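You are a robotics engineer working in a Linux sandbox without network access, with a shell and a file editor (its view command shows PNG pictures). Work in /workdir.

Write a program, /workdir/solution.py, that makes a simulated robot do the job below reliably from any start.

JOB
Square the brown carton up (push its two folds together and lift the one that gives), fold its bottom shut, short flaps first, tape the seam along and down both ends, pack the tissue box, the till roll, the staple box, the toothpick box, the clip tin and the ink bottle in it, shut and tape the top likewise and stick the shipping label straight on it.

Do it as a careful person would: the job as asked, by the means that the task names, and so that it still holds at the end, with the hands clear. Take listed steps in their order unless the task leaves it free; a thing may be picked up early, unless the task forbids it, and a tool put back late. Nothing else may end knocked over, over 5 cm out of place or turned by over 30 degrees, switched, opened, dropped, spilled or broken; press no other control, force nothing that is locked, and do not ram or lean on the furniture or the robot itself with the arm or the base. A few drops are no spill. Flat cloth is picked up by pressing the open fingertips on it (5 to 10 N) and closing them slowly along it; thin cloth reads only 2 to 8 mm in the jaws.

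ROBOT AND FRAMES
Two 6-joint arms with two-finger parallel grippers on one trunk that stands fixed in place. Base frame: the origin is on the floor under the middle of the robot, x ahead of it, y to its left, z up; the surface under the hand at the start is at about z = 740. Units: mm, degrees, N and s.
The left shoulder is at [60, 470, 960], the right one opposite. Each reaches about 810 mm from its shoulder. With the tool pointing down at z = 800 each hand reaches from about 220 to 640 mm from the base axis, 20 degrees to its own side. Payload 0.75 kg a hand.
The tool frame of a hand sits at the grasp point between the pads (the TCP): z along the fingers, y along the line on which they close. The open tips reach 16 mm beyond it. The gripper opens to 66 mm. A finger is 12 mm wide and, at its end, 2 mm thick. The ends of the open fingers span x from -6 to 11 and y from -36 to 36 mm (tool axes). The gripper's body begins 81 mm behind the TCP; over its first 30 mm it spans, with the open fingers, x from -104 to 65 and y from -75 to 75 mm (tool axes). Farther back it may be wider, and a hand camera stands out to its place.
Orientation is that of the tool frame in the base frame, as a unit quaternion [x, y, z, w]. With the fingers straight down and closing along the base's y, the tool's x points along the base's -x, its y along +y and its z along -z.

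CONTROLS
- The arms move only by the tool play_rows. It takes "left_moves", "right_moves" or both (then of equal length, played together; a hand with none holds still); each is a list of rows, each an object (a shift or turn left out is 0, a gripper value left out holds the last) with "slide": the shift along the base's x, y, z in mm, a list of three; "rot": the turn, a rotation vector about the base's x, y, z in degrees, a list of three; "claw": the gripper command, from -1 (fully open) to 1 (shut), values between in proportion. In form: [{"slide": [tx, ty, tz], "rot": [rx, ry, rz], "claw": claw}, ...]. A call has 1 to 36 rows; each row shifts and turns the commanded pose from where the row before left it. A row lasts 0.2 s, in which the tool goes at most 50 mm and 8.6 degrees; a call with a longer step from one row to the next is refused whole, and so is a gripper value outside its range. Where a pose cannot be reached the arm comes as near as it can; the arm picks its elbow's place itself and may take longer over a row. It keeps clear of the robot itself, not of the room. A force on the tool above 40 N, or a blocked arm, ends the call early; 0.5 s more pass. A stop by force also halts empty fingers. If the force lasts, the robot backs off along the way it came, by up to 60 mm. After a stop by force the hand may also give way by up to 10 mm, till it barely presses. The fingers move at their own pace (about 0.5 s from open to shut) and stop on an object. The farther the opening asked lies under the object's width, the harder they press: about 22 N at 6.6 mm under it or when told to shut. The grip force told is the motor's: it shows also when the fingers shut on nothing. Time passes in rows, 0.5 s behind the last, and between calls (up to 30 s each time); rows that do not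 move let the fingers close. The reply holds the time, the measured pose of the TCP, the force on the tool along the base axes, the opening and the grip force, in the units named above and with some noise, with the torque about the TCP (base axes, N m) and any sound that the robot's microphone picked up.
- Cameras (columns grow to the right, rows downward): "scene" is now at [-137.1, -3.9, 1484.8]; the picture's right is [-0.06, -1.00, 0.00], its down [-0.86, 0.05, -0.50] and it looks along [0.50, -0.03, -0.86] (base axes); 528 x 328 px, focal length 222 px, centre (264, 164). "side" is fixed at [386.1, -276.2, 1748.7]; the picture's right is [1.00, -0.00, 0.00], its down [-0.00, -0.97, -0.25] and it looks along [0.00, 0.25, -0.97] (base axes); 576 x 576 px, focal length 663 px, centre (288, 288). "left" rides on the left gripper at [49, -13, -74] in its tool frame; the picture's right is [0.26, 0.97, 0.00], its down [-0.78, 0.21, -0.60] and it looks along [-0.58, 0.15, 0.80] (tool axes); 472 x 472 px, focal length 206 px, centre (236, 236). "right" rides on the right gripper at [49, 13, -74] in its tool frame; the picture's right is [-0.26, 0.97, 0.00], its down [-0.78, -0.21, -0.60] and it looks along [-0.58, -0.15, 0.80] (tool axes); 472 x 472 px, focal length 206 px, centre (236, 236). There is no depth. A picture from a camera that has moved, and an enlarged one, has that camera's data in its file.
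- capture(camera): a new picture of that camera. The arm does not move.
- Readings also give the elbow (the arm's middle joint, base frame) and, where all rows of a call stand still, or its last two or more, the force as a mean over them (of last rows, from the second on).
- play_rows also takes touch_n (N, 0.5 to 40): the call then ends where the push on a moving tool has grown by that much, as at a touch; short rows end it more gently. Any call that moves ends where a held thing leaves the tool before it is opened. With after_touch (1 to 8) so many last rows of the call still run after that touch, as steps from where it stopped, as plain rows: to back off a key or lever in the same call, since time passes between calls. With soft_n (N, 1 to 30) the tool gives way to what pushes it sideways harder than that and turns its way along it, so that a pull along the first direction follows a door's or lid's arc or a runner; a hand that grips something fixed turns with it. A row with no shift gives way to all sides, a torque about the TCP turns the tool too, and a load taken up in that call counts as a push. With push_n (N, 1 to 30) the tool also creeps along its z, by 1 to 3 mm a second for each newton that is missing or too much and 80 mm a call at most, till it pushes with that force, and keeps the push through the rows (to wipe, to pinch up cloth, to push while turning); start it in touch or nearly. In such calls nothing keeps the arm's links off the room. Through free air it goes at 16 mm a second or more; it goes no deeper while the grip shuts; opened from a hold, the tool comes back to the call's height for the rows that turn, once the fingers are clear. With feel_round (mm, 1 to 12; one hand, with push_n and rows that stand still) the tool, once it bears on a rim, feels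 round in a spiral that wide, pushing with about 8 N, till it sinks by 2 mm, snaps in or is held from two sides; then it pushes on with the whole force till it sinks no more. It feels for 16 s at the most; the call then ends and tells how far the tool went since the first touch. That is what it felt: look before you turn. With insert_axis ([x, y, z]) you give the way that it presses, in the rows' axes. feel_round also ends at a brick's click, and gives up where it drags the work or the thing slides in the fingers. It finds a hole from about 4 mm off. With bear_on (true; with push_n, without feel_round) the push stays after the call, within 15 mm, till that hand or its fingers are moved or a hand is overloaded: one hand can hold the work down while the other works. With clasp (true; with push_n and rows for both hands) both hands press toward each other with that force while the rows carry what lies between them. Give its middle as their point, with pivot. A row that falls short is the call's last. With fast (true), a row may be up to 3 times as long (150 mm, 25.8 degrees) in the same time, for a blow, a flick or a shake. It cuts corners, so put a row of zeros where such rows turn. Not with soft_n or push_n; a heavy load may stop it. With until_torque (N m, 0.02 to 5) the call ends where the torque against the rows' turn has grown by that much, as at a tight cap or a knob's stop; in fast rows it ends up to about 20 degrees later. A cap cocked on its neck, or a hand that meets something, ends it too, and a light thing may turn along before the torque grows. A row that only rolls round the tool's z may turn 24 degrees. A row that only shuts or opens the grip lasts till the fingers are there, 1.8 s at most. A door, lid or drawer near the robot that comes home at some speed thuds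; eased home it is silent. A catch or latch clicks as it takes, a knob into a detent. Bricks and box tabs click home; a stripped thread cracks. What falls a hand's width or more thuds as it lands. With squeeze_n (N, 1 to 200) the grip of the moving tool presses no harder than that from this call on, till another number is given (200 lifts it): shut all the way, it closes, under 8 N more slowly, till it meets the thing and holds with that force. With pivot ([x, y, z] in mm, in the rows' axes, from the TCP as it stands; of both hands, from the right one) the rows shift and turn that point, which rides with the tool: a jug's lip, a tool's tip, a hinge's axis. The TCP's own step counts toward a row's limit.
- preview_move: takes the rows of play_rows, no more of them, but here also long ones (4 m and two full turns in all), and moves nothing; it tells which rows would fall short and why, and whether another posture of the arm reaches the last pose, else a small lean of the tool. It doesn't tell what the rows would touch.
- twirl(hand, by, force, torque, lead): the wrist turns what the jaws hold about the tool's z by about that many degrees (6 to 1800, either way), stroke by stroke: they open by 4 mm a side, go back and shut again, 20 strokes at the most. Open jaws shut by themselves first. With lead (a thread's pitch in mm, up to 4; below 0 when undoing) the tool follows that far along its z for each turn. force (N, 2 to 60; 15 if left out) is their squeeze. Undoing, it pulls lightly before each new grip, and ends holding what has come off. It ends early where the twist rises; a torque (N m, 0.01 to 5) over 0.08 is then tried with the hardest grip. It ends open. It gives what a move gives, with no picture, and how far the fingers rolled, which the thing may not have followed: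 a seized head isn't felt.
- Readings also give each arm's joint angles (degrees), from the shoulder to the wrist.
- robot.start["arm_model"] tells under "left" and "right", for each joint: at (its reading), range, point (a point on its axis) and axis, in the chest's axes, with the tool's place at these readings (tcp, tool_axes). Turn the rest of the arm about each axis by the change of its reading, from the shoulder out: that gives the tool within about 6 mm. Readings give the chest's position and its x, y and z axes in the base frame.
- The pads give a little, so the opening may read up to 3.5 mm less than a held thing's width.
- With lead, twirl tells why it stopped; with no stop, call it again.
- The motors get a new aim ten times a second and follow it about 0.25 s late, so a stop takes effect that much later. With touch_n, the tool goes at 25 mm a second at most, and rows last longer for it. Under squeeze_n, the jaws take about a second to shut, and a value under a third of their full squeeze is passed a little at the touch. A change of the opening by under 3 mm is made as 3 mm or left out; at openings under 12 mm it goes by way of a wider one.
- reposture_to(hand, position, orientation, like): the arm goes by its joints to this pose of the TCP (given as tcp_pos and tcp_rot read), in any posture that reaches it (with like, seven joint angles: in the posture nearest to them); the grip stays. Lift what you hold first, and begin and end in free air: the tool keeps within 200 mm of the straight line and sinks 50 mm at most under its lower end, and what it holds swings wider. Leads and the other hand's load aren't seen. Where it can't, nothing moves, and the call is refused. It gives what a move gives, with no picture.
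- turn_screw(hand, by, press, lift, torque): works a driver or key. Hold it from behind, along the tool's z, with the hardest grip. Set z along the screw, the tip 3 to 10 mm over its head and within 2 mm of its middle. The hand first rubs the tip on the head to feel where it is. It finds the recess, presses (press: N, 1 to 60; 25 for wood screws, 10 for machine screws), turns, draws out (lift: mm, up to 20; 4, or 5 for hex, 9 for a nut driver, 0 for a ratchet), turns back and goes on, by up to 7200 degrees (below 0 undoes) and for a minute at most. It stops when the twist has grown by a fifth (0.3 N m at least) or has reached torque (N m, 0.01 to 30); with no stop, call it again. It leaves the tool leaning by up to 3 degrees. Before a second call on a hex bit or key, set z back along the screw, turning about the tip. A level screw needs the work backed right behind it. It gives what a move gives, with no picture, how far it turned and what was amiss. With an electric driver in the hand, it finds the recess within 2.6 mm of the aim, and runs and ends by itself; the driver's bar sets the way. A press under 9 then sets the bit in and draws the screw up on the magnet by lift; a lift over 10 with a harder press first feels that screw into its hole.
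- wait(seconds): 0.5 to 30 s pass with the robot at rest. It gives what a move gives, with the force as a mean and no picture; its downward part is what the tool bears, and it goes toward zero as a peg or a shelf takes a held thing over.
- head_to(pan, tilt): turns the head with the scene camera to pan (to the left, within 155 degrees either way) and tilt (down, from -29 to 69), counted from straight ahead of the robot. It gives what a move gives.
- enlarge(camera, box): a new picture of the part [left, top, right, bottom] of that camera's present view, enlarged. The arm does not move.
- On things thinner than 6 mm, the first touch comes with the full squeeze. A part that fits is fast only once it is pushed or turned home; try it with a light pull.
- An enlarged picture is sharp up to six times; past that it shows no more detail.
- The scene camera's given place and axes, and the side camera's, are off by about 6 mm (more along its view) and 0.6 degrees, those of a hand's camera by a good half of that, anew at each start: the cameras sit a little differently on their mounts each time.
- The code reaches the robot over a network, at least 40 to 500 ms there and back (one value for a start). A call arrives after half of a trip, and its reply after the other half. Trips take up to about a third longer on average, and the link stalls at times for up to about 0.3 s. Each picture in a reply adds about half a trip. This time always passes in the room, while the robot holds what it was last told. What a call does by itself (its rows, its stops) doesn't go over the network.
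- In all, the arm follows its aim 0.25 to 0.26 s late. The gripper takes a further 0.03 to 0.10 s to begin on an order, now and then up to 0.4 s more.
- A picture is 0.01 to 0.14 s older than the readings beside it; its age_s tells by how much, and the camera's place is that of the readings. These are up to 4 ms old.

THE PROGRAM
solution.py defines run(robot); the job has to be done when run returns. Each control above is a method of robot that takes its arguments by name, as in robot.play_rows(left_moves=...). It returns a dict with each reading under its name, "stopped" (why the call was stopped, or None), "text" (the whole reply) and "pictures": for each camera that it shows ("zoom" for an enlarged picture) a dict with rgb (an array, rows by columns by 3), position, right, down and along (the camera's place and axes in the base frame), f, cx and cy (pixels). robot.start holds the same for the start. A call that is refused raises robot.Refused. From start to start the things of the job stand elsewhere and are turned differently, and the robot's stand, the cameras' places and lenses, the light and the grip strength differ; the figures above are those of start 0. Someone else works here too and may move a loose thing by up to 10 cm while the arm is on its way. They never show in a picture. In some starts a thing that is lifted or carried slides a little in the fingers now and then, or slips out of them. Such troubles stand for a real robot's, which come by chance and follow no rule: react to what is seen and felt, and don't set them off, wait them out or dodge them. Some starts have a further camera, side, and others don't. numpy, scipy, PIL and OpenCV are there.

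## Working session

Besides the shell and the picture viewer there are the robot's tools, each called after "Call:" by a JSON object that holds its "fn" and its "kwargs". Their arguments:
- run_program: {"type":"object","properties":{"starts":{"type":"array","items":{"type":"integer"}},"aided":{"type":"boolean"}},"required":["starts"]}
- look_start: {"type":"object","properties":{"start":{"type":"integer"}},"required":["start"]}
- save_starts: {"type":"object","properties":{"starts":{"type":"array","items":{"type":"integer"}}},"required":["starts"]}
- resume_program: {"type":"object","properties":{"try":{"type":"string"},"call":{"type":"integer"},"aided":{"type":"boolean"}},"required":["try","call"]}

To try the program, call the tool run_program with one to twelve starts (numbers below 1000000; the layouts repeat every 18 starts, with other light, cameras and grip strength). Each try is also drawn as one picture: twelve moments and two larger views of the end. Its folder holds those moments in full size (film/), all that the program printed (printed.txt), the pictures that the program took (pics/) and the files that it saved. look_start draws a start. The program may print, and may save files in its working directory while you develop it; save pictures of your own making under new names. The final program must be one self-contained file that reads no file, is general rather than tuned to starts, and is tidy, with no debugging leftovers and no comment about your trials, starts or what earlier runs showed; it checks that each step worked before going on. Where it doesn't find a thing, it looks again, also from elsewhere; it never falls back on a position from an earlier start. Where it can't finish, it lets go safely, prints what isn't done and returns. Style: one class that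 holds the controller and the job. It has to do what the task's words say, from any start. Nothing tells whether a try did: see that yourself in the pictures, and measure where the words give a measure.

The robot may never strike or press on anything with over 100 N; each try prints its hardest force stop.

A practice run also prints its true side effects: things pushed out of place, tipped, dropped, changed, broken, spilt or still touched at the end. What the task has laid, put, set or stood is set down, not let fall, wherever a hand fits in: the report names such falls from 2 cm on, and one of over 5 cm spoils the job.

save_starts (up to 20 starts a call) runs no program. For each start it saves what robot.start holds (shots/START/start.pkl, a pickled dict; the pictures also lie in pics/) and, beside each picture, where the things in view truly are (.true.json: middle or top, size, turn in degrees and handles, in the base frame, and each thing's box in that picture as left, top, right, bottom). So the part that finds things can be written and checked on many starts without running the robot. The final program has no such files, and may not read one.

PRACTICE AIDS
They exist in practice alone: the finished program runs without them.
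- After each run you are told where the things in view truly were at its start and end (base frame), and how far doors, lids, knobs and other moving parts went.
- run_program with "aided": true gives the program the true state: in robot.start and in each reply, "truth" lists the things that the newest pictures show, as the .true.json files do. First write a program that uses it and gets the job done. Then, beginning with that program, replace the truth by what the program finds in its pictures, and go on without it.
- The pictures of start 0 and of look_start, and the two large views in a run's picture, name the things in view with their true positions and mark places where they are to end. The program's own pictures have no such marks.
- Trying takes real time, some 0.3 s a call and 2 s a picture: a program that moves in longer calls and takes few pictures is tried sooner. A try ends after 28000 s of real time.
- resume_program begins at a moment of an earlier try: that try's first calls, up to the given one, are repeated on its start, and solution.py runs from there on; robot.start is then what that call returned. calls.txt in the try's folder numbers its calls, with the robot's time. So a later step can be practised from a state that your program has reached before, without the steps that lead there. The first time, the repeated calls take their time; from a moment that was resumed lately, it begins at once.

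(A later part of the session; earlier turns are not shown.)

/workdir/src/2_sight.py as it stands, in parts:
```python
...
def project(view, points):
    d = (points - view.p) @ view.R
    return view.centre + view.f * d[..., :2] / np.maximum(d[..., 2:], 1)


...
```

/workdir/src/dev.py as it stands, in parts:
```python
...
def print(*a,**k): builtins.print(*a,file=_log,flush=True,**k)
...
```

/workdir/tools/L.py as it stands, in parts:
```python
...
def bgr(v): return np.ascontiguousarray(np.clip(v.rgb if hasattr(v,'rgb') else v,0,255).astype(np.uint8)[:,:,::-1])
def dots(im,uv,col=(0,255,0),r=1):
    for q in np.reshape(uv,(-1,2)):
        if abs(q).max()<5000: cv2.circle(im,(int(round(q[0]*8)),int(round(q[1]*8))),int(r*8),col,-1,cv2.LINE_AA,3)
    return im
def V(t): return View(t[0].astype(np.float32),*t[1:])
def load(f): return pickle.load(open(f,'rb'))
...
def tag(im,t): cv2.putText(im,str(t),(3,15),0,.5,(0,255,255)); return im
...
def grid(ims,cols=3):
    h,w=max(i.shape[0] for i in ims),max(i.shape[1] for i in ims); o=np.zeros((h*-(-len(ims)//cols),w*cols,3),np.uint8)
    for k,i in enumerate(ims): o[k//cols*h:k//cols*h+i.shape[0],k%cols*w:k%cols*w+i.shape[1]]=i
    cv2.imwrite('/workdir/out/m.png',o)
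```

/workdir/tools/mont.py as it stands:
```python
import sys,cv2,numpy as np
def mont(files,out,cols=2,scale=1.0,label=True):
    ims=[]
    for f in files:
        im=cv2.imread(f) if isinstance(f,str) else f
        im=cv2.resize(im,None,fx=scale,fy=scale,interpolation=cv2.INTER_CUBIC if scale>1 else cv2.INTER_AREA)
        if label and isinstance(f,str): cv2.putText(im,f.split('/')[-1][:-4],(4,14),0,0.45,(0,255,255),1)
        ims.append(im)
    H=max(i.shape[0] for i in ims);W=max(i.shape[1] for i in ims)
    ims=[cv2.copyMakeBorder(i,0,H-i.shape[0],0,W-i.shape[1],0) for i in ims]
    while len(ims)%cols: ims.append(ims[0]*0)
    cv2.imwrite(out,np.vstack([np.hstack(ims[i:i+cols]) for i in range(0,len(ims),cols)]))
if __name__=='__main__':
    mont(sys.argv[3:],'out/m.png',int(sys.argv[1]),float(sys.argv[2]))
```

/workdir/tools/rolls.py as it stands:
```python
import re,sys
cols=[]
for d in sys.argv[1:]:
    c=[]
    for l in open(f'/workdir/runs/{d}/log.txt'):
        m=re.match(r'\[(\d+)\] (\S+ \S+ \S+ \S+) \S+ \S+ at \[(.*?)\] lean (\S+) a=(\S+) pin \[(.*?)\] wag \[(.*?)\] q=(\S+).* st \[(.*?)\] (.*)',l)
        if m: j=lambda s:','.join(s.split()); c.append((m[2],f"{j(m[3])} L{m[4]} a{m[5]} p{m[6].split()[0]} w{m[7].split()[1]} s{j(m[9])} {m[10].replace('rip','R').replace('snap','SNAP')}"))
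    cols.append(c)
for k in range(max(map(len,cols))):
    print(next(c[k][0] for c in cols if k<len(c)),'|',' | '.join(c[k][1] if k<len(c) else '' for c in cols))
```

```bash
cd /workdir && cat src/dev.py tools/ed.py tools/L.py
```

```text
import builtins, pickle, base64, json, traceback, zlib
np.set_printoptions(precision=1,suppress=True,linewidth=200)
_log=open('log.txt','w')
def print(*a,**k): builtins.print(*a,file=_log,flush=True,**k)
A=vec
I=lambda v:np.round(v).astype(int)
def pack_view(v): return (np.clip(v.rgb+.5,0,255).astype(np.uint8),)+tuple(v[1:])
EDGE=[230,260,230,245,320,240,255,290,260,245,240,270,280,260,235,245,300,240]
LAY=[(420,-77),(485,-79),(441,-155),(462,-31),(518,-66),(490,-182),(452,-121),(503,-135),(492,-126),(449,-75),(480,-128),(516,-139),(506,-128),(510,-205),(451,-81),(455,-93),(538,-184),(493,-114)]
SIDES=('front','right','back','left')
def true_box(truth,near):
    T={t['name'][13:]:t for t in truth if t['name'].startswith('brown carton')}
    now=lambda n,d=0:T.get(n,{}).get('now',d)
    cs=[now(n,None) for n in('left wall','right wall')]+[180-now('back wall') if 'back wall' in T else None]; cs=[c for c in cs if c is not None]
    corner=np.mean(cs) if cs else 90.
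    fl=min(near.lower)>80; up,lo=(tuple(now(f'{k} {e} flap',d) for k in SIDES) for e,d in(('bottom',90*(fl or min(near.upper)>80)),('top',90*(fl and min(near.upper)>80))))
    names=[n for k in SIDES for n in((k+' wall' if k!='front' else ''),k+' bottom flap',k+' top flap')]
    def res(x,R0):
        R=turn(x[3:6])@R0; P=panels(Box(x[:3],R,x[6],up,lo)); o=[[(x[6]-corner)*(3 if cs else .01)]]
        for i,n in enumerate(names):
            if n in T:
                o.append(P[i][1]-T[n]['centre'])
                if 'axis' in T[n]: o.append(60*np.cross(P[i][0][:,0 if i%3 else 2],T[n]['axis']))
        return np.concatenate(o)
    f,R0=min(((least_squares(res,np.r_[near.middle,0,0,0,corner],args=(near.R@M,)),near.R@M) for M in(np.eye(3),Rx(180),Ry(180),Rz(180))),key=lambda c:c[0].cost)
    x=f.x; R=turn(x[3:6])@R0; c=x[6]; sw=lambda a,o:tuple(a[i] for i in o)
    bs=[Box(x[:3],R,c,up,lo),Box(x[:3],R@Rz(180),c,sw(up,(2,3,0,1)),sw(lo,(2,3,0,1))),Box(x[:3],R@Rx(180),180-c,sw(lo,(2,1,0,3)),sw(up,(2,1,0,3))),Box(x[:3],R@Ry(180),180-c,sw(lo,(0,3,2,1)),sw(up,(0,3,2,1)))]
    return min(bs,key=lambda b:norm(turn_of(b.R@near.R.T)))
class Dev(Packer):
    n=0
    def __init__(s,robot,state=None):
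        s.reply=robot.start; s.known={}
        if state:
            s.robot=robot; s.__dict__.update(pickle.loads(zlib.decompress(base64.b64decode(state))))
            s.things.pop('red tape gun',0); s.__dict__.setdefault('gun_home',s.gun); s.__dict__.setdefault('goods',{}); s.__dict__.setdefault('packed',[])
            s.__dict__.setdefault('gains',{'scene':A(1.04,.96,1),'left':A(.99,.97,1.04),'right':A(1,.96,1.05)})
            for a,b in(('gun','tape gun'),('tape gun board','gun board'),('label feeder','label')):
                if a in s.things: s.things[b]=s.things.pop(a)
            s.things.pop('shipping label',0); s.__dict__.setdefault('label',A(577,174,0))
            if len(s.__dict__.get('grasp',''))==3: s.grasp=holding_gun(np.zeros(3),np.eye(3),*s.grasp)
            if 'box' in s.__dict__: s.box=Box(*s.box)
            if 'wide' in s.__dict__: s.wide=View(*s.wide)
            if 'left_tcp_pos' in robot.start: s.last=robot.start
        else: super().__init__(robot)
        for t in robot.start.get('truth',[]): s.known[t['name']]=t
    def call(s,name,**k):
        r=super().call(name,**k); s.n+=1; s.reply=r
        if r.get('stopped'): print(f'   [{s.n}] STOP',r['stopped'][:110])
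        if r.get('heard') and not s.rolling: print(f'   [{s.n}] HEARD',r['heard'])
        for l in r.get('text','').split('\n'):
            if 'out of reach' in l: print(f'   [{s.n}]',l[:170])
        for t in r.get('truth',[]): s.known[t['name']]=t
        return r
    def save(s,tag=''):
        open(f'ck_{s.n}.pkl','wb').write(s.state()); print('CHECKPOINT',s.n,tag,'t=%.0f'%s.last['clock'])
    def dump(s,tag,**d):
        d={k:pack_view(v) if isinstance(v,View) else v for k,v in d.items()}
        pickle.dump(d|{'truth':s.reply.get('truth'),'known':s.known,'q':{h:s.joints(h) for h in HANDS},'open':{h:s.opening(h) for h in HANDS}},open(f'd_{s.n:04d}_{tag}.pkl','wb'))
    def need(s,name):
        for c in('scene','left','right','side'):
            if any(t['name']==name for t in s.reply.get('truth',[])): return True
            try: s.call('capture',camera=c)
            except Exception: pass
    def thing(s,name): return s.known.get(name)
    def cs(s):
        T={t['name']:t for t in s.reply.get('truth',[])}; o=''
        for n in('brown carton','brown carton inside'):
            if n in T: t=T[n]; o+=f"{n[13:15]}{I(t.get('centre',t.get('top')))} yaw={t['yaw']:.0f} tilt={t.get('tilt')} "; break
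        for n,t in sorted(T.items()):
            if 'now' in t and abs(t['now']-90)>2.5 and abs(t['now'])>2.5: o+=''.join(w[0].upper() if i==0 else w[0] for i,w in enumerate(n.split()[2:4]))+f"={t['now']:.0f} "
        print('      ',o)
    def ts(s,name):
        t=[t for t in s.reply.get('truth',[]) if t['name']==name]; print('      ',t and {k:v for k,v in t[0].items() if k not in('box','size')})
    def true_grip(s):
        t=[t for t in s.reply.get('truth',[]) if t['name']=='red tape gun']
        if not t: return None
        p,R=s.pose('right'); c,h=(A(*t[0]['centre'])-p)@R,(A(*t[0]['handles'][0])-p)@R; d=c-h
        a=np.degrees(np.arctan2(-d[0],d[2])); w=np.degrees(np.arcsin(d[1]/norm(d)))-10
        return a,w,h+3.6*unit(d*(1,0,1)),t[0]
    def fresh(s,name): return next((t for t in s.reply.get('truth',[]) if t['name']==name),None)
    def locate(s,name,view,*a,**k):
        r=super().locate(name,view,*a,**k); s.q=s.qq=max(r[0],s.q if s.tries else 0); s.tries+=1; Dev.view=view; return r
    tries=0; q=0; frame=None
    def qs(s): o=f'q={s.q:.2f}'+(f'x{s.tries}' if s.tries>1 else ''); s.tries=0; return o
    def state(s):
        d={k:v for k,v in s.__dict__.items() if k not in('robot','reply')}|{'last':{k:v for k,v in s.last.items() if k not in('pictures','truth','text')}}
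        if 'box' in d: d['box']=tuple(s.box)
        if 'wide' in d: d['wide']=(None,)+tuple(s.wide[1:])
        return zlib.compress(pickle.dumps(d))
    def keep(s,tag,st,*a): pickle.dump({'view':pack_view(Dev.view),'state':st,'args':a,'truth':s.reply.get('truth')},open(f'v_{s.n:04d}_{tag}.pkl','wb'))
    def seek(s,name,near,*a):
        st=s.state()
        try: p=super().seek(name,near,*a)
        finally: s.keep('seek',st,name)
        t=s.fresh({'label':'shipping label','tape gun':'red tape gun'}.get(name,name)); d=norm((p-near[:3])[:2]); q=s.qs()
        if (d>3 and s.n>60) or 'x' in q or s.q<.42: print(f'[{s.n}]',name,I(p),q,'moved %.0f'%d,t and f"err {I(wrap(p-A(*t['centre'][:2],t['yaw']),180))} z {t['foot_top_z'][0]:.0f} tilt {t['tilt']}" or '')
        return p
    def find_box(s,*a):
        st,was=s.state(),s.box
        try: super().find_box(*a)
        finally: s.keep('box',st,*map(tuple,a))
        b=s.box; e=''
        if s.fresh('brown carton') or s.fresh('brown carton back wall'):
            t=true_box(s.reply['truth'],b); s.frame=(t.middle,t.R); e=f'err {I(measures(b)-measures(t))} dz {b.middle[2]-t.middle[2]:.0f}'
        d=I(measures(b)-measures(was))[:4]; q=s.qs()
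        if abs(d).max()>3 or s.qq<.5 or 'x' in q: print(f'[{s.n}] box','L' if lies(b) else 'U',I(measures(b)),q,'off',d,e)
    def look_closer(s,h,name):
        st=s.state()
        try: d=super().look_closer(h,name); print(f'[{s.n}] closer',h,name,d,s.qs()); return d
        except Moved: print(f'[{s.n}] closer',h,name,'MOVED',s.qs()); raise
        finally: s.keep('closer',st,h,name)
    def make_sure(s,name,f):
        try: super().make_sure(name,f)
        except Moved: print(f'[{s.n}] MOVED',name); raise
    def rel(s):
        G=s.pose('right')[1]@s.grasp[1].T; pin=s.grasp[0]+3*s.grasp[1][:,2]-GRIP; a=-heading(s.grasp[1][::2,2]); o=f"at {I((s.tip('right')-s.on_top(0,0))@s.box.R)} lean {np.degrees(np.arcsin(G[2,1])):.0f} a={a:.0f} pin {I(pin)} wag {I(turn_of(s.grasp[1]@holding_gun(0*Z,np.eye(3),a)[1].T)[::2])} {s.qs()}"
        t=s.fresh('red tape gun')
        if t and s.frame: o+=f" TRUE {I((A(*t['centre'])+G@ROLLER-s.frame[0])@s.frame[1]-54*Z)}"
        return o
    rolling=False
    def find_grasp(s):
        st=s.state()
        try: super().find_grasp()
        finally: s.keep('held',st)
        if not s.rolling: print(f'[{s.n}] grasp',s.rel())
    def roll(s,*a):
        s.rolling=True; o=super().roll(*a); s.rolling=False; print(f'[{s.n}]',*a,s.rel(),'st',I(s.steer),o if o!='None' else ''); return o
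    def peek(s,c,P,mm):
        if c=='scene': return s.zoom(A(*P),mm)
        cam=s.mounted(c,View(None,0,0,205.5,A(235.5,235.5))) if c in HANDS else view_of(s.call('capture',camera=c)['pictures'][c])
        size=2*cam.centre+1; half=size*min(.5,cam.f*mm/max(1,(P-cam.p)@cam.R[:,2])/size[1]); at=np.clip(project(cam,A(*P)),half,size-half)
        s.call('enlarge',camera=c,box=[int(b) for b in(*(at-half),*(at+half))])
    def feltf(s,h):
        q=s.joints(h); cmd=inverse(h,*s.aim[h],q-s.zero[h])
        d=cmd+s.zero[h]+sag(h,q)-q-wind_up(h,q,*s.load[h])
        J=np.column_stack([wind_up(h,q,e,s.point[h]) for e in np.eye(3)])
        return np.linalg.lstsq(J/JOINT_FRICTION[:,None],d/JOINT_FRICTION,rcond=None)[0]
    def show(s,tag='',hs=HANDS,C=np.eye(3)):
        o=f'[{s.n}] {tag}'
        for h in hs:
            p,R=s.pose(h); gp,gR=s.goal[h]
            try: f=I(s.feltf(h)@C)
            except Exception: f=None
            o+=f' | {h[0]} e={I((p+R@s.point[h]-gp-gR@s.point[h])@C)} r={norm(turn_of(R@gR.T)):.0f} f={f} op={s.opening(h):.0f}'
        print(o)
    def adjust(s,place,sightings):
        0 and s.dump('cal',place=place,mount=dict(s.mount),sightings=[(c,q,pack_view(v),(r[0][1:],r[1])) for c,q,v,r in sightings])
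        super().adjust(place,sightings); print('views',len(sightings),'flat',s.flat)
    def squeeze(s,place,*a):
        super().squeeze(place,*a)
        if a[0] in(135,): s.show(f'th={a[0]} span={s.span():.0f}',C=Rz(place[2]))
    def prise_open(s,k):
        r=super().prise_open(k); print('prise',k,r,'ground %.1f'%s.ground); return r
    verbose=False
    def grip(s,h,o,**k):
        r=super().grip(h,o,**k)
        if o==0: print(f'[{s.n}] grip',h,r,s.last[h+'_gripper_force'])
        return r
    def follow(s,paths,*a,**k):
        r=super().follow(paths,*a,**k)
        if s.verbose: s.show(hs=list(paths),C=s.box.R); s.cs()
        return r
def checkpointed(*names):
    for nm in names:
        def f(s,*a,_f=getattr(Dev,nm),_n=nm,**k): s.save(_n); return _f(s,*a,**k)
        setattr(Dev,nm,f)
def verbose(*names):
    for nm in names:
        def f(s,*a,_f=getattr(Dev,nm),**k):
            Dev.verbose=True
            try: return _f(s,*a,**k)
            finally: Dev.verbose=False
        setattr(Dev,nm,f)
def after(name,f):
    g=getattr(Dev,name)
    def w(s,*a,**k): r=g(s,*a,**k); f(s); return r
    setattr(Dev,name,w)
def stepwise(look=None):
    f=Dev.follow
    def g(s,paths,*a,**k):
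        for i in range(len(next(iter(paths.values())))):
            r=f(s,{h:p[i:i+1] for h,p in paths.items()},*a,**k)
            if look: look(s)
            if r: return r
    Dev.follow=g
def sub(f,a,b,n=1):
    f='/workdir/src/'+f+'.py'; s=open(f).read(); assert s.count(a)>=1,(f,a); open(f,'w').write(s.replace(a,b) if n==0 else s.replace(a,b,n))
def cut(f,a,b,new):
    f='/workdir/src/'+f+'.py'; s=open(f).read(); i=s.index(a); j=s.index(b,i+1) if b else len(s); open(f,'w').write(s[:i]+new+s[j:])
import glob,pickle,json,sys,os,time
sys.path.insert(0,'/workdir/tools')
from mont import mont
_src=''.join(open(f).read() for f in sorted(glob.glob('/workdir/src/[0-9]*.py')))
open('/workdir/out/lib.py','w').write(_src)
exec(compile(_src,'/workdir/out/lib.py','exec'))
np.set_printoptions(precision=1,suppress=True,linewidth=200)
A=vec
def bgr(v): return np.ascontiguousarray(np.clip(v.rgb if hasattr(v,'rgb') else v,0,255).astype(np.uint8)[:,:,::-1])
def dots(im,uv,col=(0,255,0),r=1):
    for q in np.reshape(uv,(-1,2)):
        if abs(q).max()<5000: cv2.circle(im,(int(round(q[0]*8)),int(round(q[1]*8))),int(r*8),col,-1,cv2.LINE_AA,3)
    return im
def V(t): return View(t[0].astype(np.float32),*t[1:])
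def load(f): return pickle.load(open(f,'rb'))
def draw(im,view,solids,col=(0,255,0),clutter=((),()),step=5,k=1):
    m,n,o=seen_edges(view,solids,step,clutter); return dots(im,(project(view,placed(solids,m))+.5)*k-.5,col,.7)
def big(v,k): return cv2.resize(bgr(v),None,fx=k,fy=k,interpolation=cv2.INTER_CUBIC)
def tag(im,t): cv2.putText(im,str(t),(3,15),0,.5,(0,255,255)); return im
import zlib
class Off(Packer):
    def __init__(s,f):
        d=load(f); s.d=d; s.__dict__.update(pickle.loads(zlib.decompress(d['state']))); s.view=V(d['view']); s.args=d['args']
        if 'box' in s.__dict__: s.box=Box(*s.box)
        s.fits=[]
    def zoom(s,*a): return s.view
    def see(s,*a): return s.view
    def views(s,*a): yield s.view
    def locate(s,name,view,shape,*a,**k):
        r=super().locate(name,view,shape,*a,**k); s.fits.append((r[0],r[1],shape)); return r
    def pic(s,k=1):
        q,x,shape=max(s.fits,key=lambda f:f[0]); return tag(draw(big(s.view,k),s.view,shape(x),k=k),f'{q:.2f}')
def grid(ims,cols=3):
    h,w=max(i.shape[0] for i in ims),max(i.shape[1] for i in ims); o=np.zeros((h*-(-len(ims)//cols),w*cols,3),np.uint8)
    for k,i in enumerate(ims): o[k//cols*h:k//cols*h+i.shape[0],k%cols*w:k%cols*w+i.shape[1]]=i
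    cv2.imwrite('/workdir/out/m.png',o)
```

```bash
cd /workdir && cat src/2_sight.py
```

```text
# Solids, as the cameras see them. A solid is a convex prism: the corners of its lower and of its upper face.

def prism(polygon, low, high):
    return np.array([[(x, y, z) for x, y in polygon] for z in (low, high)], float)


def slab(x, y, length, width, low, high):
    return prism(vec(x, y) + np.array([(1, 1), (-1, 1), (-1, -1), (1, -1)]) * (length / 2, width / 2), low, high)


def drum(x, y, radius, low, high):
    turns = np.linspace(0, 360, 12 + int(radius / 2), endpoint=False)
    return prism([(x + radius * cos(a), y + radius * sin(a)) for a in turns], low, high)


def solids_of(blocks):
    return [middle + slab(0, 0, 2, 2, -1, 1) * half @ R.T for R, middle, half in blocks]


def posed(solids, p, R):
    return [p + solid @ R.T for solid in solids]


GUN = [slab(-86, -17.4, 127.5, 20, -14.5, 14.5), drum(*REEL[:2], 53.7, -24, 24), drum(*REEL[:2], 38, 0, 24.4),
       drum(*ROLLER[:2], 12, -27, 27), prism([(-38, -33), (151, -52), (70, 21.3), (-38, 23.7)], -29, -27)]
LABEL, FEEDER = slab(0, 0, 76, 114, 0, 0.5), slab(0, 30.5, 118.5, 107.5, -75, -2)


def at_place(solids, x, y, yaw, foot):
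    return posed(solids, vec(x, y, foot), Rz(yaw))


def drooping(p, R, aside, ahead, yaw, *droops):
    """The label as it hangs from fingertips at p, R: three strips, each with its own droop."""
    strips, p = [], p + R @ (aside, 0, 0)
    for k, droop in enumerate(droops):
        S = R @ Rz(yaw) @ Rx(-droop)
        p = p + S[:, 1] * (38 if k else 38 - PINCH + ahead)
        strips += posed([slab(0, -19, 76, 38, 0, 0.2)], p, S)
    return strips


def good_solids(name):
    a, b, c = GOODS[name].size
    if GOODS[name].width < b:
        return [drum(0, 0, a / 2, 0, 39), drum(0, 0, GOODS[name].width / 2, 50, c)]
    return [drum(0, 0, a / 2, 0, c) if is_round(name) else slab(0, 0, a, b, 0, c)]


def good_colours(name):
    return [GOODS[name].colour, "card"] + ["grey"] * (not is_round(name))


def first_hit(solids, origin, directions):
    """The multiple of each direction at which its ray meets a solid, and the normal there."""
    nearest, facing = np.full(len(directions), 1e9), np.zeros((len(directions), 3))
    for low, high in solids:
        up = high[0] - low[0]
        normals = np.vstack([np.cross(np.roll(low, -1, 0) - low, up), up, -up])
        normals /= np.linalg.norm(normals, axis=1, keepdims=True)
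        slope = normals @ directions.T + 1e-12
        reach = ((np.vstack([low, high[0], low[0]]) - origin) * normals).sum(1)[:, None] / slope
        enter, leave = np.where(slope < 0, reach, 0), np.where(slope > 0, reach, 1e9).min(0)
        hit = (enter.max(0) < np.minimum(leave, nearest)) & (enter.max(0) > 0)
        nearest[hit], facing[hit] = enter[:, hit].max(0), normals[enter[:, hit].argmax(0)]
    return nearest, facing


def edge_marks(solids, step):
    """Marks along the solids' edges: the numbers of an edge's two corners and the part of the way between them."""
    ends, first = [], 0
    for n in (solid.shape[1] for solid in solids):
        ends += [(first + a, first + b) for i in range(n) for a, b in ((i, (i + 1) % n), (n + i, n + (i + 1) % n), (i, n + i))]
        first += 2 * n
    lengths = np.linalg.norm(np.diff(np.vstack([solid.reshape(-1, 3) for solid in solids])[ends], axis=1)[:, 0], axis=1)
    return np.array([(a, b, (k + 0.5) / count) for (a, b), count in zip(ends, np.ceil((lengths - 3.6) / step))
                     for k in range(int(count))])


def placed(solids, marks, on=0.0):
    a, b = np.vstack([solid.reshape(-1, 3) for solid in solids])[marks[:, :2].T.astype(int)]
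    return a + (b - a) * (marks[:, 2:] + on)


# Pictures. A view is a picture with its camera's place p and axes R (right, down, along).

View = namedtuple("View", "rgb p R f centre")
BROWN = (1.24, 0.99, 0.76)


def view_of(picture, gains=1):
    R = Rotation.from_matrix(np.column_stack([picture[k] for k in ("right", "down", "along")])).as_matrix()
    rgb = cv2.GaussianBlur(np.float32(np.asarray(picture["rgb"]) * gains), (0, 0), 0.6)
    return View(rgb, vec(*picture["position"]), R, picture["f"], vec(picture["cx"], picture["cy"]) - 0.5)


def nudged(view, by):
    return view._replace(p=view.p + by[:3], R=turn(by[3:]) @ view.R)


def project(view, points):
    d = (points - view.p) @ view.R
    return view.centre + view.f * d[..., :2] / np.maximum(d[..., 2:], 1)


def rays(view, pixels):
    return np.concatenate([(pixels - view.centre) / view.f, np.ones_like(pixels[..., :1])], -1) @ view.R.T


def on_level(view, pixels, z):
    d = rays(view, pixels)
    return view.p + d * (z - view.p[2]) / d[..., 2:]


def shown(view, pixels, border=3):
    return ((pixels > border) & (pixels < np.array(view.rgb.shape[1::-1]) - 1 - border)).all(-1)


def sample(image, pixels):
    """The image's values at an array of pixels; 0 outside."""
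    grid = np.clip(pixels, -9, 9999).astype(np.float32).reshape(-1, pixels.shape[-2], 2)
    return cv2.remap(image, grid, None, cv2.INTER_LINEAR).reshape(pixels.shape[:-1] + image.shape[2:])


def level_grid(middle, reach, z, step):
    """The points of a level square, with x along the rows and y along the columns."""
    run = np.arange(-reach, reach + step / 2, step)
    return np.stack(np.broadcast_arrays(middle[0] + run[:, None], middle[1] + run, z), -1)


def balance(view, points, colour=(1, 1, 1)):
    """The gains that give most of some points a known colour in a camera's pictures."""
    seen = sample(view.rgb, project(view, points)).reshape(-1, 3)
    seen = np.vstack([seen[seen.max(1) > 40], colour])
    return colour / np.median(seen / seen.mean(1, keepdims=True), 0)


def warmth(rgb):
    """About 0.18 on card and wood, about 0 on grey."""
    return (rgb[..., 0] - rgb[..., 2]) / (rgb.sum(-1) + 25)


def seen_edges(view, solids, step, clutter=((), ())):
    """The marks on the edges that a view shows, their outward normals in the picture, and which are on the outline.

    The clutter is the solids and the balls that may hide them."""
    marks = edge_marks(solids, step)
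    at, depth = project(view, placed(solids, marks)), (placed(solids, marks) - view.p) @ view.R[:, 2]
    along = project(view, placed(solids, marks, 0.01)) - at + 1e-9
    normal = along[:, ::-1] * (-1, 1) / np.linalg.norm(along, axis=1, keepdims=True)
    (a, face_a), (b, face_b) = (first_hit(solids, view.p, rays(view, at + k * normal)) for k in (0.01, -0.01))
    normal[a < b] *= -1
    keep = shown(view, at) & (np.minimum(a, b) > depth - 1.5) & ((np.abs(a - b) > 2.5) | ((face_a * face_b).sum(1) < 0.8))
    keep &= first_hit(clutter[0], view.p, rays(view, at))[0] > depth - 6
    if len(clutter[1]):
        far = (clutter[1][:, :3] - view.p) @ view.R[:, 2]
        behind = cdist(at, project(view, clutter[1][:, :3])) < view.f * (clutter[1][:, 3] + 4) / far
        keep &= ~(behind & (far < depth[:, None]) & (far > 25)).any(1)
    return marks[keep], normal[keep], np.maximum(a, b)[keep] > 1e8


# Colours: the hue and how far it may be off, and the least and most saturation and brightness.
COLOURS = {"card": (26, 10, 0.22, 0.64, 0.15, 9), "grey": (0, 360, -1, 0.07, 0.35, 1.3), "white": (0, 360, -1, 0.16, 1.2, 9),
           "red": (0, 14, 0.5, 2, 0.2, 9), "yellow": (47, 10, 0.45, 2, 0.2, 9),
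           "green": (155, 35, 0.1, 2, 0.3, 9), "blue": (212, 10, 0.18, 2, 0.4, 9), "ink": (232, 10, 0.45, 2, 0.2, 9)}


def likeness(view, colour, *ground):
    """How much each pixel has of a colour, from 0 to 1, less what it has of the colours of the ground."""
    h, s, v = cv2.split(cv2.cvtColor(view.rgb, cv2.COLOR_RGB2HSV))
    v = v / max(30, np.percentile(v[::4, ::4], 65))

    def share(hue, off, pale, deep, dark, bright):
        within = [(off - np.abs(wrap(h - hue))) / 6, (s - pale) / 0.08, (deep - s) / 0.08, (v - dark) / 0.2, (bright - v) / 0.2]
        return np.clip(np.min(within, 0) + 0.5, 0, 1)

    return np.float32(share(*COLOURS[colour]) - sum(share(*COLOURS[other]) for other in ground))


def edge_profiles(view, at, normal, run, tint):
    """How sharp an edge runs across each normal at each distance, from 0 to 1; less where the tint is not inside it."""
    sideways = normal[:, ::-1] * (-1, 1)
    lines = at[:, None] + run[:, None] * normal[:, None]
    strips = np.array([sample(view.rgb, lines + k * sideways[:, None]) for k in (-1.5, 0, 1.5)])
    across = np.linalg.norm(gaussian_filter1d(strips.mean(0), 1.2, axis=1, order=1), axis=2) * 2
    along = np.linalg.norm(strips[0] - strips[2], axis=2) / 3
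    sharp = np.maximum(0, across - along) / (gaussian_filter1d(strips[1].mean(2), 6, axis=1) + 30)
    peaks = (across == maximum_filter1d(across, 3, axis=1)) * shown(view, lines) * sharp / (sharp + 0.03)
    inside = 1 if tint is None else sample(tint, lines - 2.5 * normal[:, None])
    return peaks * (0.8 + 0.2 * inside) + np.minimum(inside, 0) * (0.2 + 0.5 * peaks)


def fit(view, shape, guess, spread, tint=None, clutter=((), ())):
    """The numbers near a guess for which a shape's edges lie on the picture's, and how well, from 0 to 1."""
    x, spread, dice = np.array(guess, float), np.array(spread, float), np.random.default_rng(0)
    step = max(4, np.ptp(np.hstack(shape(x)), axis=(0, 1)).max() / 22)
    for scale, width in ((1, 4), (0.35, 2.2), (0.12, 1.5)):
        marks, normal, outer = seen_edges(view, shape(x), step, clutter)
        if len(marks) < 20:
            return 0.0, x
        at, weight = project(view, placed(shape(x), marks)), (1 + outer) / ((1 + outer).sum() + 12)
        slopes = np.array([((project(view, placed(shape(x + d), marks)) - at) * normal).sum(1) * 100 for d in np.diag(spread / 100)])
        reach = int(np.clip(2.5 * scale * np.linalg.norm(slopes, axis=0).max(), 6, 60))
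        run, tent = np.arange(-reach, reach + 0.1, 0.5), -(np.arange(-8, 9) / 2 / width) ** 2
        profiles = grey_dilation(edge_profiles(view, at, normal, run, tint), structure=tent[None])
        mean, scatter = np.zeros(len(x)), np.eye(len(x)) * scale ** 2
        for count in (1500, 500, 300, 200, 200, 200):
            tries = dice.multivariate_normal(mean, scatter, count)
            cells = np.clip(2 * (tries @ slopes + reach) + 0.5, 0, 4 * reach).astype(int)
            scores = profiles[np.arange(len(at)), cells] @ weight
            best = tries[np.argsort(0.003 * ((tries + (x - guess) / spread) ** 2).sum(1) - scores)[:24]]
            mean, scatter = best[:8].mean(0), np.cov(best.T) + scatter / 8
        x = x + mean * spread
    return float(scores.max()), x


def spots(view, tint, z):
    """The places on a level at which a view shows much of a tint, the likeliest first."""
    grid = level_grid((450, -150), 600, z, 4)
    amount = cv2.GaussianBlur(sample(np.maximum(tint, 0), project(view, grid)), (0, 0), 3)
    peaks = (amount == cv2.dilate(amount, np.ones((9, 9)))) & (amount > 0.12)
    return grid[peaks][np.argsort(-amount[peaks])]


def card_edges(view, at, normal, reach):
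    """Where card gives way to grey along each normal, and whether it does."""
    run = np.arange(-reach - 3, reach + 3.1, 0.5)
    strip = sample(view.rgb, at[:, None] + run[:, None] * normal[:, None])
    warm = warmth(strip)
    fall = -gaussian_filter1d(warm, 1.5, axis=1, order=1)
    i, j = np.arange(len(at)), fall[:, 6:-6].argmax(1) + 6
    found = (warm[i, j - 6] - warm[i, j + 6] > 0.08) & (strip[i, j + 6].mean(1) > 0.3 * strip[i, j - 6].mean(1))
    a, b, c = fall[i, j - 1], fall[i, j], fall[i, j + 1]
    return at + normal * (run[j] + 0.5 * np.clip((a - c) / (2 * (a - 2 * b + c) - 1e-9), -1, 1))[:, None], found


def register(view, place):
    """The view moved till it sees the flat carton at a place, and that pose's covariance; or None."""
    def outline(view, step):
        marks, normal, outer = seen_edges(view, solids, step)
        outer &= first_hit(solids, view.p, rays(view, project(view, placed(solids, marks)) + 8 * normal))[0] > 1e8
        return placed(solids, marks[outer]), normal[outer]

    solids = solids_of(flat_carton(*place))
    points, normal = outline(view, 16)
    if len(points) < 30:
        return None
    at = project(view, points)
    probes = rays(view, np.array([at - 7 * normal, at + 7 * normal]))
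    turns = np.stack(np.meshgrid(*[np.arange(-12, 13, 2.0)] * 3), -1).reshape(-1, 3)
    turned = np.einsum("snj,tji->tsni", probes, Rotation.from_rotvec(np.radians(turns)).as_matrix())
    card = np.clip((warmth(view.rgb) - 0.09) / 0.05, -1, 1) * (view.rgb.mean(2) > 40)
    votes = sample(card, project(view, view.p + turned)).mean(2)
    by = np.r_[0, 0, 0, turns[np.argmax(votes[:, 0] - votes[:, 1])]]
    for reach in (10, 7, 5, 3, 3):
        points, normal = outline(nudged(view, by), 8)
        if len(points) < 50:
            return None
        edge, found = card_edges(view, project(nudged(view, by), points), normal, reach)

        def misses(x):
            return np.r_[((project(nudged(view, x), points) - edge) * normal).sum(1)[found], x[:3] / 25, x[3:] / 8]

        fit = least_squares(misses, by, loss="cauchy", f_scale=max(0.5, reach / 8))
        by = fit.x
    miss = np.abs(fit.fun[:-6])
    if (miss < 0.7).sum() < 60 or np.median(miss) > 0.3:
        return None
    return nudged(view, by), np.linalg.inv(fit.jac.T @ fit.jac)


def best_match(image, patterns):
    """The pattern that best matches an image somewhere: score, key, and the place of its middle."""
    found = []
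    for key, pattern in patterns.items():
        _, score, _, (col, row) = cv2.minMaxLoc(cv2.matchTemplate(image, pattern.astype(np.float32), cv2.TM_CCORR))
        found.append((score, key, (row + len(pattern) // 2, col + len(pattern) // 2)))
    return max(found)


def find_flat_carton(view):
    """The rough place of the flat carton in a view of the table, or None."""
    grid, around = level_grid((480, -150), 560, TABLE + 8, 4), level_grid((0, 0), 256, 0, 4)
    card = np.clip((warmth(sample(view.rgb, project(view, grid))) - 0.09) / 0.05, -1, 1)
    patterns = {}
    for yaw in range(-150, -29, 3):
        out = (np.abs(around @ Rz(yaw))[..., :2] - (185, 130)).max(2)
        inner, outer = out < 0, (out > 0) & (out < 20)
        patterns[yaw] = inner / inner.sum() - outer / outer.sum()
    score, yaw, cell = best_match(card, patterns)
    return np.r_[(grid[cell] - Rz(yaw)[:, 0] * SHORT)[:2], yaw] if score > 1.1 else None


def table_edge(view, y):
    """How far ahead the table's top begins, or comes into view, at some y."""
    ahead, steps = np.arange(180, 400, 2.0), []
    for slant in range(-10, 11):
        line = vec(0, y, TABLE) + np.outer(np.arange(-350, 350, 5), Rz(slant)[:, 1])
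        near, far = (np.log(20 + sample(view.rgb, project(view, line + X * (ahead[:, None, None] + d))).mean(2)) for d in (-4, 4))
        steps.append(np.percentile(far - near, 35, axis=1))
    step = np.max(steps, 0)
    return ahead[(step == maximum_filter1d(step, 5)) & (step >= min(0.12, step.max()))].max()
```

```bash
cd /workdir && ls runs/104_start38/d_* && python3 tools/rolls.py 104_start38 | tail -40 && python3 - <<'E'
exec(open('/workdir/tools/L.py').read())
ims=[]
for f in sorted(glob.glob('/workdir/runs/104_start38/d_*_tape.pkl')):
    d=load(f); v=V(d['view']); im=bgr(v); dots(im,project(v,d['marks'][[0,-1]][:,[0,12,28,40]]),r=1); ims.append(tag(im,f[-16:]))
grid(ims,3)
E
```

```text
runs/104_start38/d_0278_tape.pkl
runs/104_start38/d_0281_tape.pkl
runs/104_start38/d_0284_tape.pkl
runs/104_start38/d_0667_tape.pkl
runs/104_start38/d_0670_tape.pkl
runs/104_start38/d_0673_tape.pkl
runs/104_start38/d_0691_label.pkl
120.5 0 -24 80 | 117,2,-23 L81 a-34 p-29 w5 s0,-1,-7 R
120.5 0 -35 80 | 117,1,-36 L81 a-34 p-28 w5 s0,-1,-7 
120.5 0 -45 80 | 117,-3,-45 L81 a-34 p-28 w5 s0,0,-6 R
120.5 0 -45 65 | 115,1,-43 L67 a-34 p-28 w5 s0,0,-5 
120.5 0 -45 52 | 115,4,-44 L54 a-34 p-27 w5 s0,-3,-5 
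120.5 0 -45 45 | 117,3,-45 L46 a-34 p-26 w5 s0,-4,-5 
120.5 0 -45 38 | 119,4,-45 L39 a-35 p-26 w6 s0,-7,-6 SNAP
-128 0 -44 3 | -131,0,-47 L3 a-31 p-17 w1 s2,0,2 
-120.5 0 -44 3 | -121,8,-43 L3 a-30 p-18 w-5 s0,-3,0 R
-120.5 0 -44 3 | -123,9,-45 L3 a-29 p-20 w-6 s0,-5,0 
-120.5 0 -24 3 | -122,4,-24 L2 a-28 p-20 w-6 s0,-6,-1 R
-120.5 0 -4 3 | -120,-8,-1 L2 a-30 p-18 w-6 s0,-4,-2 R
-126 0 -2 3 | -134,-4,-9 L4 a-29 p-20 w-1 s3,-1,2 
-128 8 68 14 | -127,5,69 L14 a-29 p-19 w-1 s3,1,2 
-90 8 68 14 | -93,9,69 L14 a-29 p-19 w-1 s4,1,1 
-90 4 40 10 | -90,2,45 L11 a-30 p-19 w-1 s5,0,-2 
-90 0 17 8 | -89,-3,19 L8 a-31 p-18 w0 s5,0,-3 
-90 0 12 8 | -87,-3,12 L8 a-31 p-18 w0 s4,1,0 R
-90 0 12 8 | -88,-2,12 L8 a-31 p-19 w0 s2,3,0 
-80 0 12 8 | -86,-2,11 L9 a-31 p-19 w0 s5,4,0 
-56 0 12 8 | -60,-1,10 L9 a-31 p-19 w0 s8,5,0 R
-31 0 12 8 | -32,0,11 L9 a-31 p-18 w0 s8,4,0 R
-6 0 12 8 | -7,2,11 L9 a-31 p-18 w0 s9,4,0 R
19 0 12 8 | 22,1,11 L8 a-30 p-18 w1 s9,3,0 R
44 0 12 8 | 44,1,12 L9 a-31 p-17 w0 s8,2,0 R
69 0 12 8 | 72,1,11 L8 a-30 p-17 w1 s7,2,0 R
94 0 12 8 | 93,2,10 L9 a-31 p-18 w0 s6,1,0 R
94 0 16 8 | 100,5,18 L8 a-30 p-16 w0 s3,-2,-1 
106 0 26 25 | 105,6,33 L26 a-30 p-17 w0 s3,-5,-5 
122 0 22 55 | 127,1,22 L56 a-31 p-18 w0 s0,-7,-5 
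134 0 6 74 | 140,2,0 L74 a-31 p-18 w1 s-4,-8,-2 
132 0 -12 80 | 133,-3,-14 L80 a-32 p-18 w0 s-4,-7,-1 
120.5 0 -12 80 | 119,-1,-10 L81 a-32 p-18 w0 s0,-7,-2 
120.5 0 -12 80 | 118,-1,-8 L82 a-32 p-19 w1 s0,-6,-2 
120.5 0 -24 80 | 118,-6,-23 L81 a-31 p-19 w1 s0,-2,-2 
120.5 0 -35 80 | 114,-5,-30 L82 a-32 p-22 w0 s0,-1,-3 
120.5 0 -45 80 | 116,3,-46 L80 a-31 p-20 w1 s0,-2,-3 
120.5 0 -45 65 | 115,2,-41 L67 a-32 p-19 w1 s0,-3,-5 SNAP, R
120.5 0 -45 52 | 115,8,-43 L53 a-31 p-18 w2 s0,-6,-8 
120.5 0 -45 45 | 123,14,-50 L44 a-29 p-17 w6 s0,-9,-10 SNAP
```

View /workdir/out/m.png

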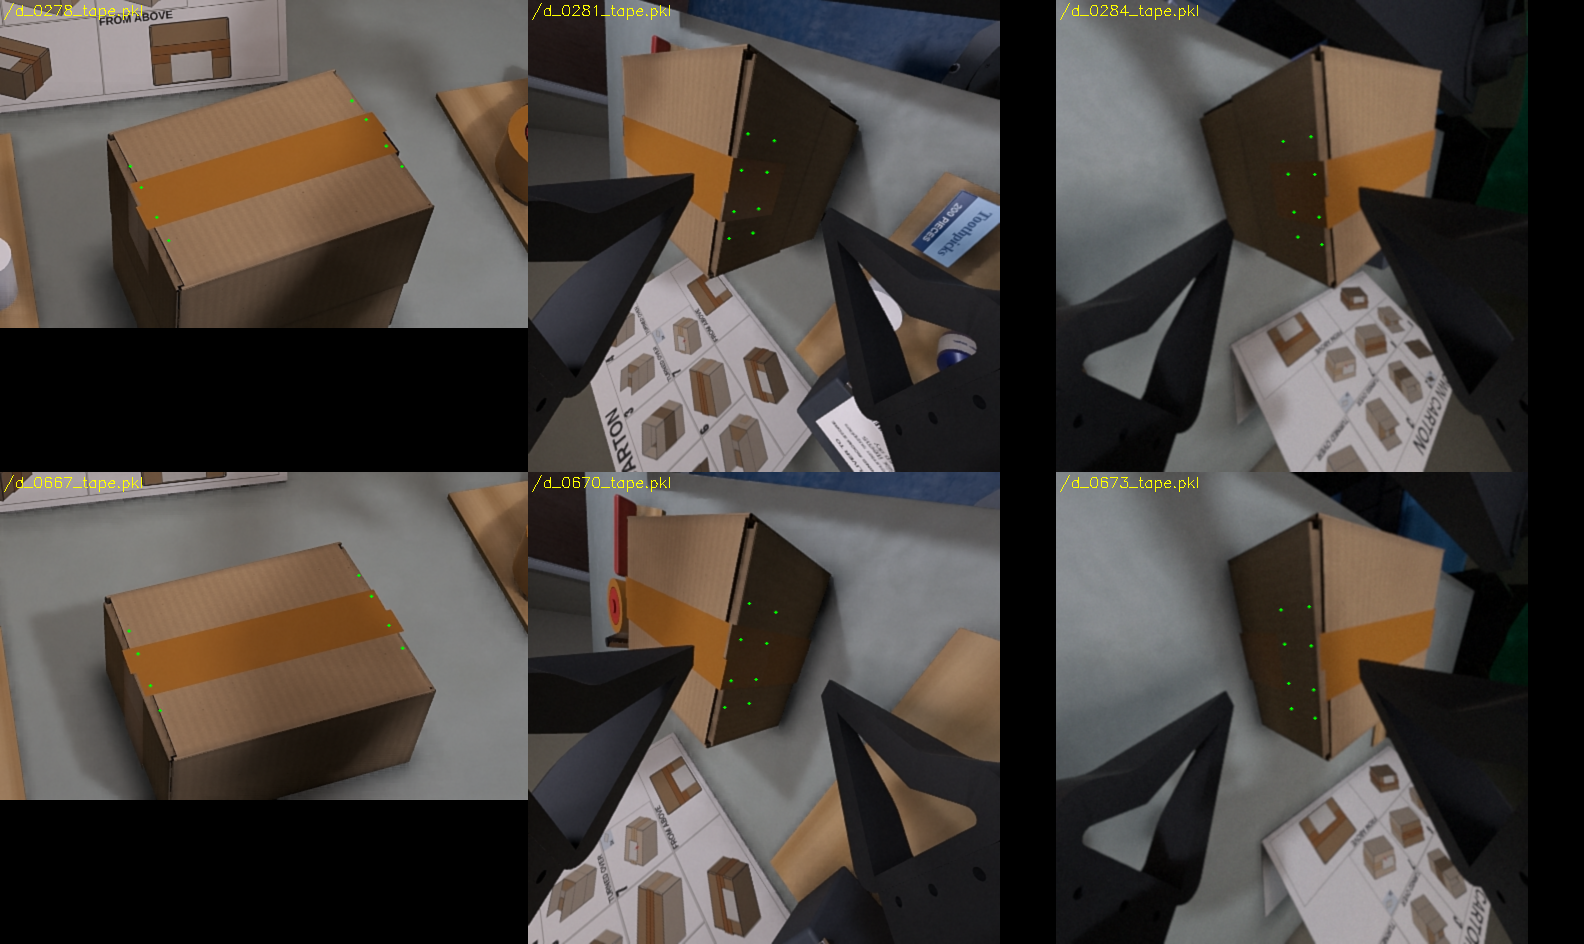

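```bash
cd /workdir && python3 - <<'E'
exec(open('/workdir/tools/L.py').read())
ims=[]
for f in ('0284','0673','0670'):
    d=load(f'/workdir/runs/104_start38/d_{f}_tape.pkl'); v=V(d['view']); im=bgr(255*(v.rgb/140)**.9)[30:300,130:400]; ims.append(tag(cv2.resize(im,None,fx=2,fy=2,interpolation=cv2.INTER_CUBIC),f))
grid(ims,3)
E
grep -n "^\[6[0-6][0-9]\]" runs/104_start38/log.txt | sed 's/  */ /g' | cut -c1-170 | tail -32
```

```text
120:[600] -90 8 68 14 0 0 at [-93 9 69] lean 14 a=-29 pin [-19 -4 5] wag [ 0 -1] q=0.67 st [4 1 1] 
121:[602] -90 4 40 10 0 0 at [-90 2 45] lean 11 a=-30 pin [-19 -4 5] wag [-1 -1] q=0.66 st [ 5 0 -2] 
122:[604] -90 0 17 8 0 0 at [-89 -3 19] lean 8 a=-31 pin [-18 -4 5] wag [-1 0] q=0.68 st [ 5 0 -3] 
123:[606] -90 0 12 8 0 5 at [-87 -3 12] lean 8 a=-31 pin [-18 -4 5] wag [-1 0] q=0.69 st [4 1 0] rip
124:[608] -90 0 12 8 0 7 at [-88 -2 12] lean 8 a=-31 pin [-19 -4 5] wag [-1 0] q=0.69 st [2 3 0] 
125:[610] -80 0 12 8 0 7 at [-86 -2 11] lean 9 a=-31 pin [-19 -3 4] wag [0 0] q=0.72 st [5 4 0] 
126:[612] -56 0 12 8 0 7 at [-60 -1 10] lean 9 a=-31 pin [-19 -3 4] wag [-1 0] q=0.67 st [8 5 0] rip
127:[614] -31 0 12 8 0 7 at [-32 0 11] lean 9 a=-31 pin [-18 -3 4] wag [-1 0] q=0.70 st [8 4 0] rip
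128:[616] -6 0 12 8 0 7 at [-7 2 11] lean 9 a=-31 pin [-18 -4 3] wag [-1 0] q=0.69 st [9 4 0] rip
129:[618] 19 0 12 8 0 7 at [22 1 11] lean 8 a=-30 pin [-18 -5 4] wag [-2 1] q=0.64 st [9 3 0] rip
130:[620] 44 0 12 8 0 7 at [44 1 12] lean 9 a=-31 pin [-17 -5 4] wag [-1 0] q=0.64 st [8 2 0] rip
131:[622] 69 0 12 8 0 7 at [72 1 11] lean 8 a=-30 pin [-17 -4 5] wag [-2 1] q=0.63 st [7 2 0] rip
132:[624] 94 0 12 8 0 7 at [93 2 10] lean 9 a=-31 pin [-18 -4 3] wag [-1 0] q=0.64 st [6 1 0] rip
133:[626] 94 0 16 8 0 0 at [100 5 18] lean 8 a=-30 pin [-16 -5 4] wag [-1 0] q=0.64 st [ 3 -2 -1] 
134:[628] 106 0 26 25 0 0 at [105 6 33] lean 26 a=-30 pin [-17 -6 3] wag [-1 0] q=0.69 st [ 3 -5 -5] 
135:[630] 122 0 22 55 0 0 at [127 1 22] lean 56 a=-31 pin [-18 -5 2] wag [0 0] q=0.59 st [ 0 -7 -5] 
136:[632] 134 0 6 74 0 0 at [140 2 0] lean 74 a=-31 pin [-18 -5 1] wag [-1 1] q=0.58 st [-4 -8 -2] 
137:[634] 132 0 -12 80 0 0 at [133 -3 -14] lean 80 a=-32 pin [-18 -4 1] wag [-1 0] q=0.59 st [-4 -7 -1] 
138:[636] 120.5 0 -12 80 -1.5 0 at [119 -1 -10] lean 81 a=-32 pin [-18 -2 0] wag [-1 0] q=0.56 st [ 0 -7 -2] 
139:[638] 120.5 0 -12 80 -4 0 at [118 -1 -8] lean 82 a=-32 pin [-19 -3 0] wag [-1 1] q=0.57 st [ 0 -6 -2] 
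140:[640] 120.5 0 -24 80 -4 0 at [118 -6 -23] lean 81 a=-31 pin [-19 -4 1] wag [-1 1] q=0.57 st [ 0 -2 -2] 
141:[642] 120.5 0 -35 80 -4 0 at [114 -5 -30] lean 82 a=-32 pin [-22 -4 2] wag [-1 0] q=0.58 st [ 0 -1 -3] 
142:[644] 120.5 0 -45 80 -4 0 at [116 3 -46] lean 80 a=-31 pin [-20 -5 3] wag [-1 1] q=0.63 st [ 0 -2 -3] 
143:[646] 120.5 0 -45 65 -3 0 at [115 2 -41] lean 67 a=-32 pin [-19 -3 1] wag [-1 1] q=0.63 st [ 0 -3 -5] snap, rip
144:[648] 120.5 0 -45 52 -3 0 at [115 8 -43] lean 53 a=-31 pin [-18 -2 0] wag [-1 2] q=0.65 st [ 0 -6 -8] 
145:[650] 120.5 0 -45 45 -3 0 at [123 14 -50] lean 44 a=-29 pin [-17 -2 0] wag [-2 6] q=0.66 st [ 0 -9 -10] snap
146:[654] grasp at [ 357 -139 22] lean -2 a=-17 pin [-16 -1 2] wag [-3 0] q=0.70 TRUE [ 355 -144 25]
147:[666] box U [ 362 -199 -82 91 81 91 89 90] q=0.62 off [-2 7 0 0] err [ 1 6 1 0 -9 1 -1 0] dz -0
```

View /workdir/out/m.png

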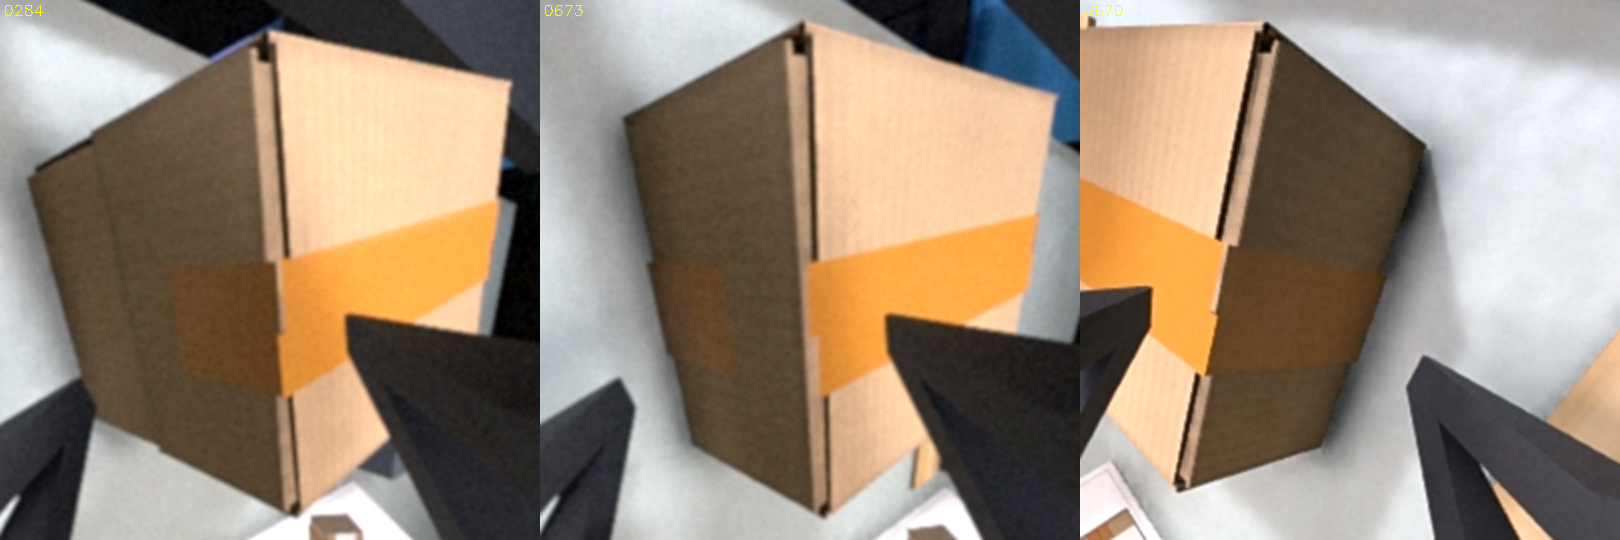

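```bash
cd /workdir && for r in $(ls -d runs/10[34]_start*); do python3 - $r <<'E'
import sys,re
L=[l for l in open(sys.argv[1]+'/log.txt') if re.match(r'\[\d+\] -?[\d.]+ \d+ -?\d+ \d+ ',l)]
o=''
for l in L:
    a=l.split()[1:7]
    if a[:3]==['-128','0','-44']: o+='\n'+sys.argv[1][5:]+' '
    at=re.search(r'at \[(.*?)\]',l).group(1).split()
    h=l.split(']')[-1].strip().replace('snap','S').replace('rip','R').replace(', ','')
    if float(a[4])or float(a[5]):
        o+=(h or '.')+(f'({at[0]},{at[1]},{at[2]})' if a[0]=='120.5' and a[3]=='80' else '')
    else: o+=h.lower() or '_'
print(o,end='')
E
done
```

```text
103_start15 _R.RR_____R..RRRRRRR_____.(119,-2,-9)R(117,-1,-7).(118,-1,-23)R(118,0,-37).(119,1,-47)...S
104_start36 _RRRR_____R..RRRRRRR_____.(119,-1,-10)R(117,1,-15)R(117,1,-25).(115,2,-33)R(116,-1,-49)...S
104_start38 _R.RR_____R..RRRRRRR_____.(118,-2,-8)R(117,0,-11)R(117,2,-23).(117,1,-36)R(117,-3,-45)...S
104_start38 _R.RR_____R..RRRRRRR_____.(119,-1,-10).(118,-1,-8).(118,-6,-23).(114,-5,-30).(116,3,-46)SR.S
104_start42 _R.RR_____R..RRRRRRR_____.(117,-4,-8)R(118,0,-11)R(117,0,-22)R(116,0,-36).(118,3,-49)...S
104_start43 _...._____.........._____.(122,1,-13).(122,1,-14).(121,-2,-24).(119,-2,-34).(116,-3,-42)......
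104_start45 _.RRR_____R..RRRRRRR_____.(117,-2,-9)R(116,1,-16).(116,3,-28)R(116,4,-39).(117,0,-47)...S
104_start45 _R.RR_____R..RRRRRRR_____.(116,-4,-7)R(118,1,-19).(116,2,-26)R(117,1,-39).(119,3,-49)SRSR..S
```

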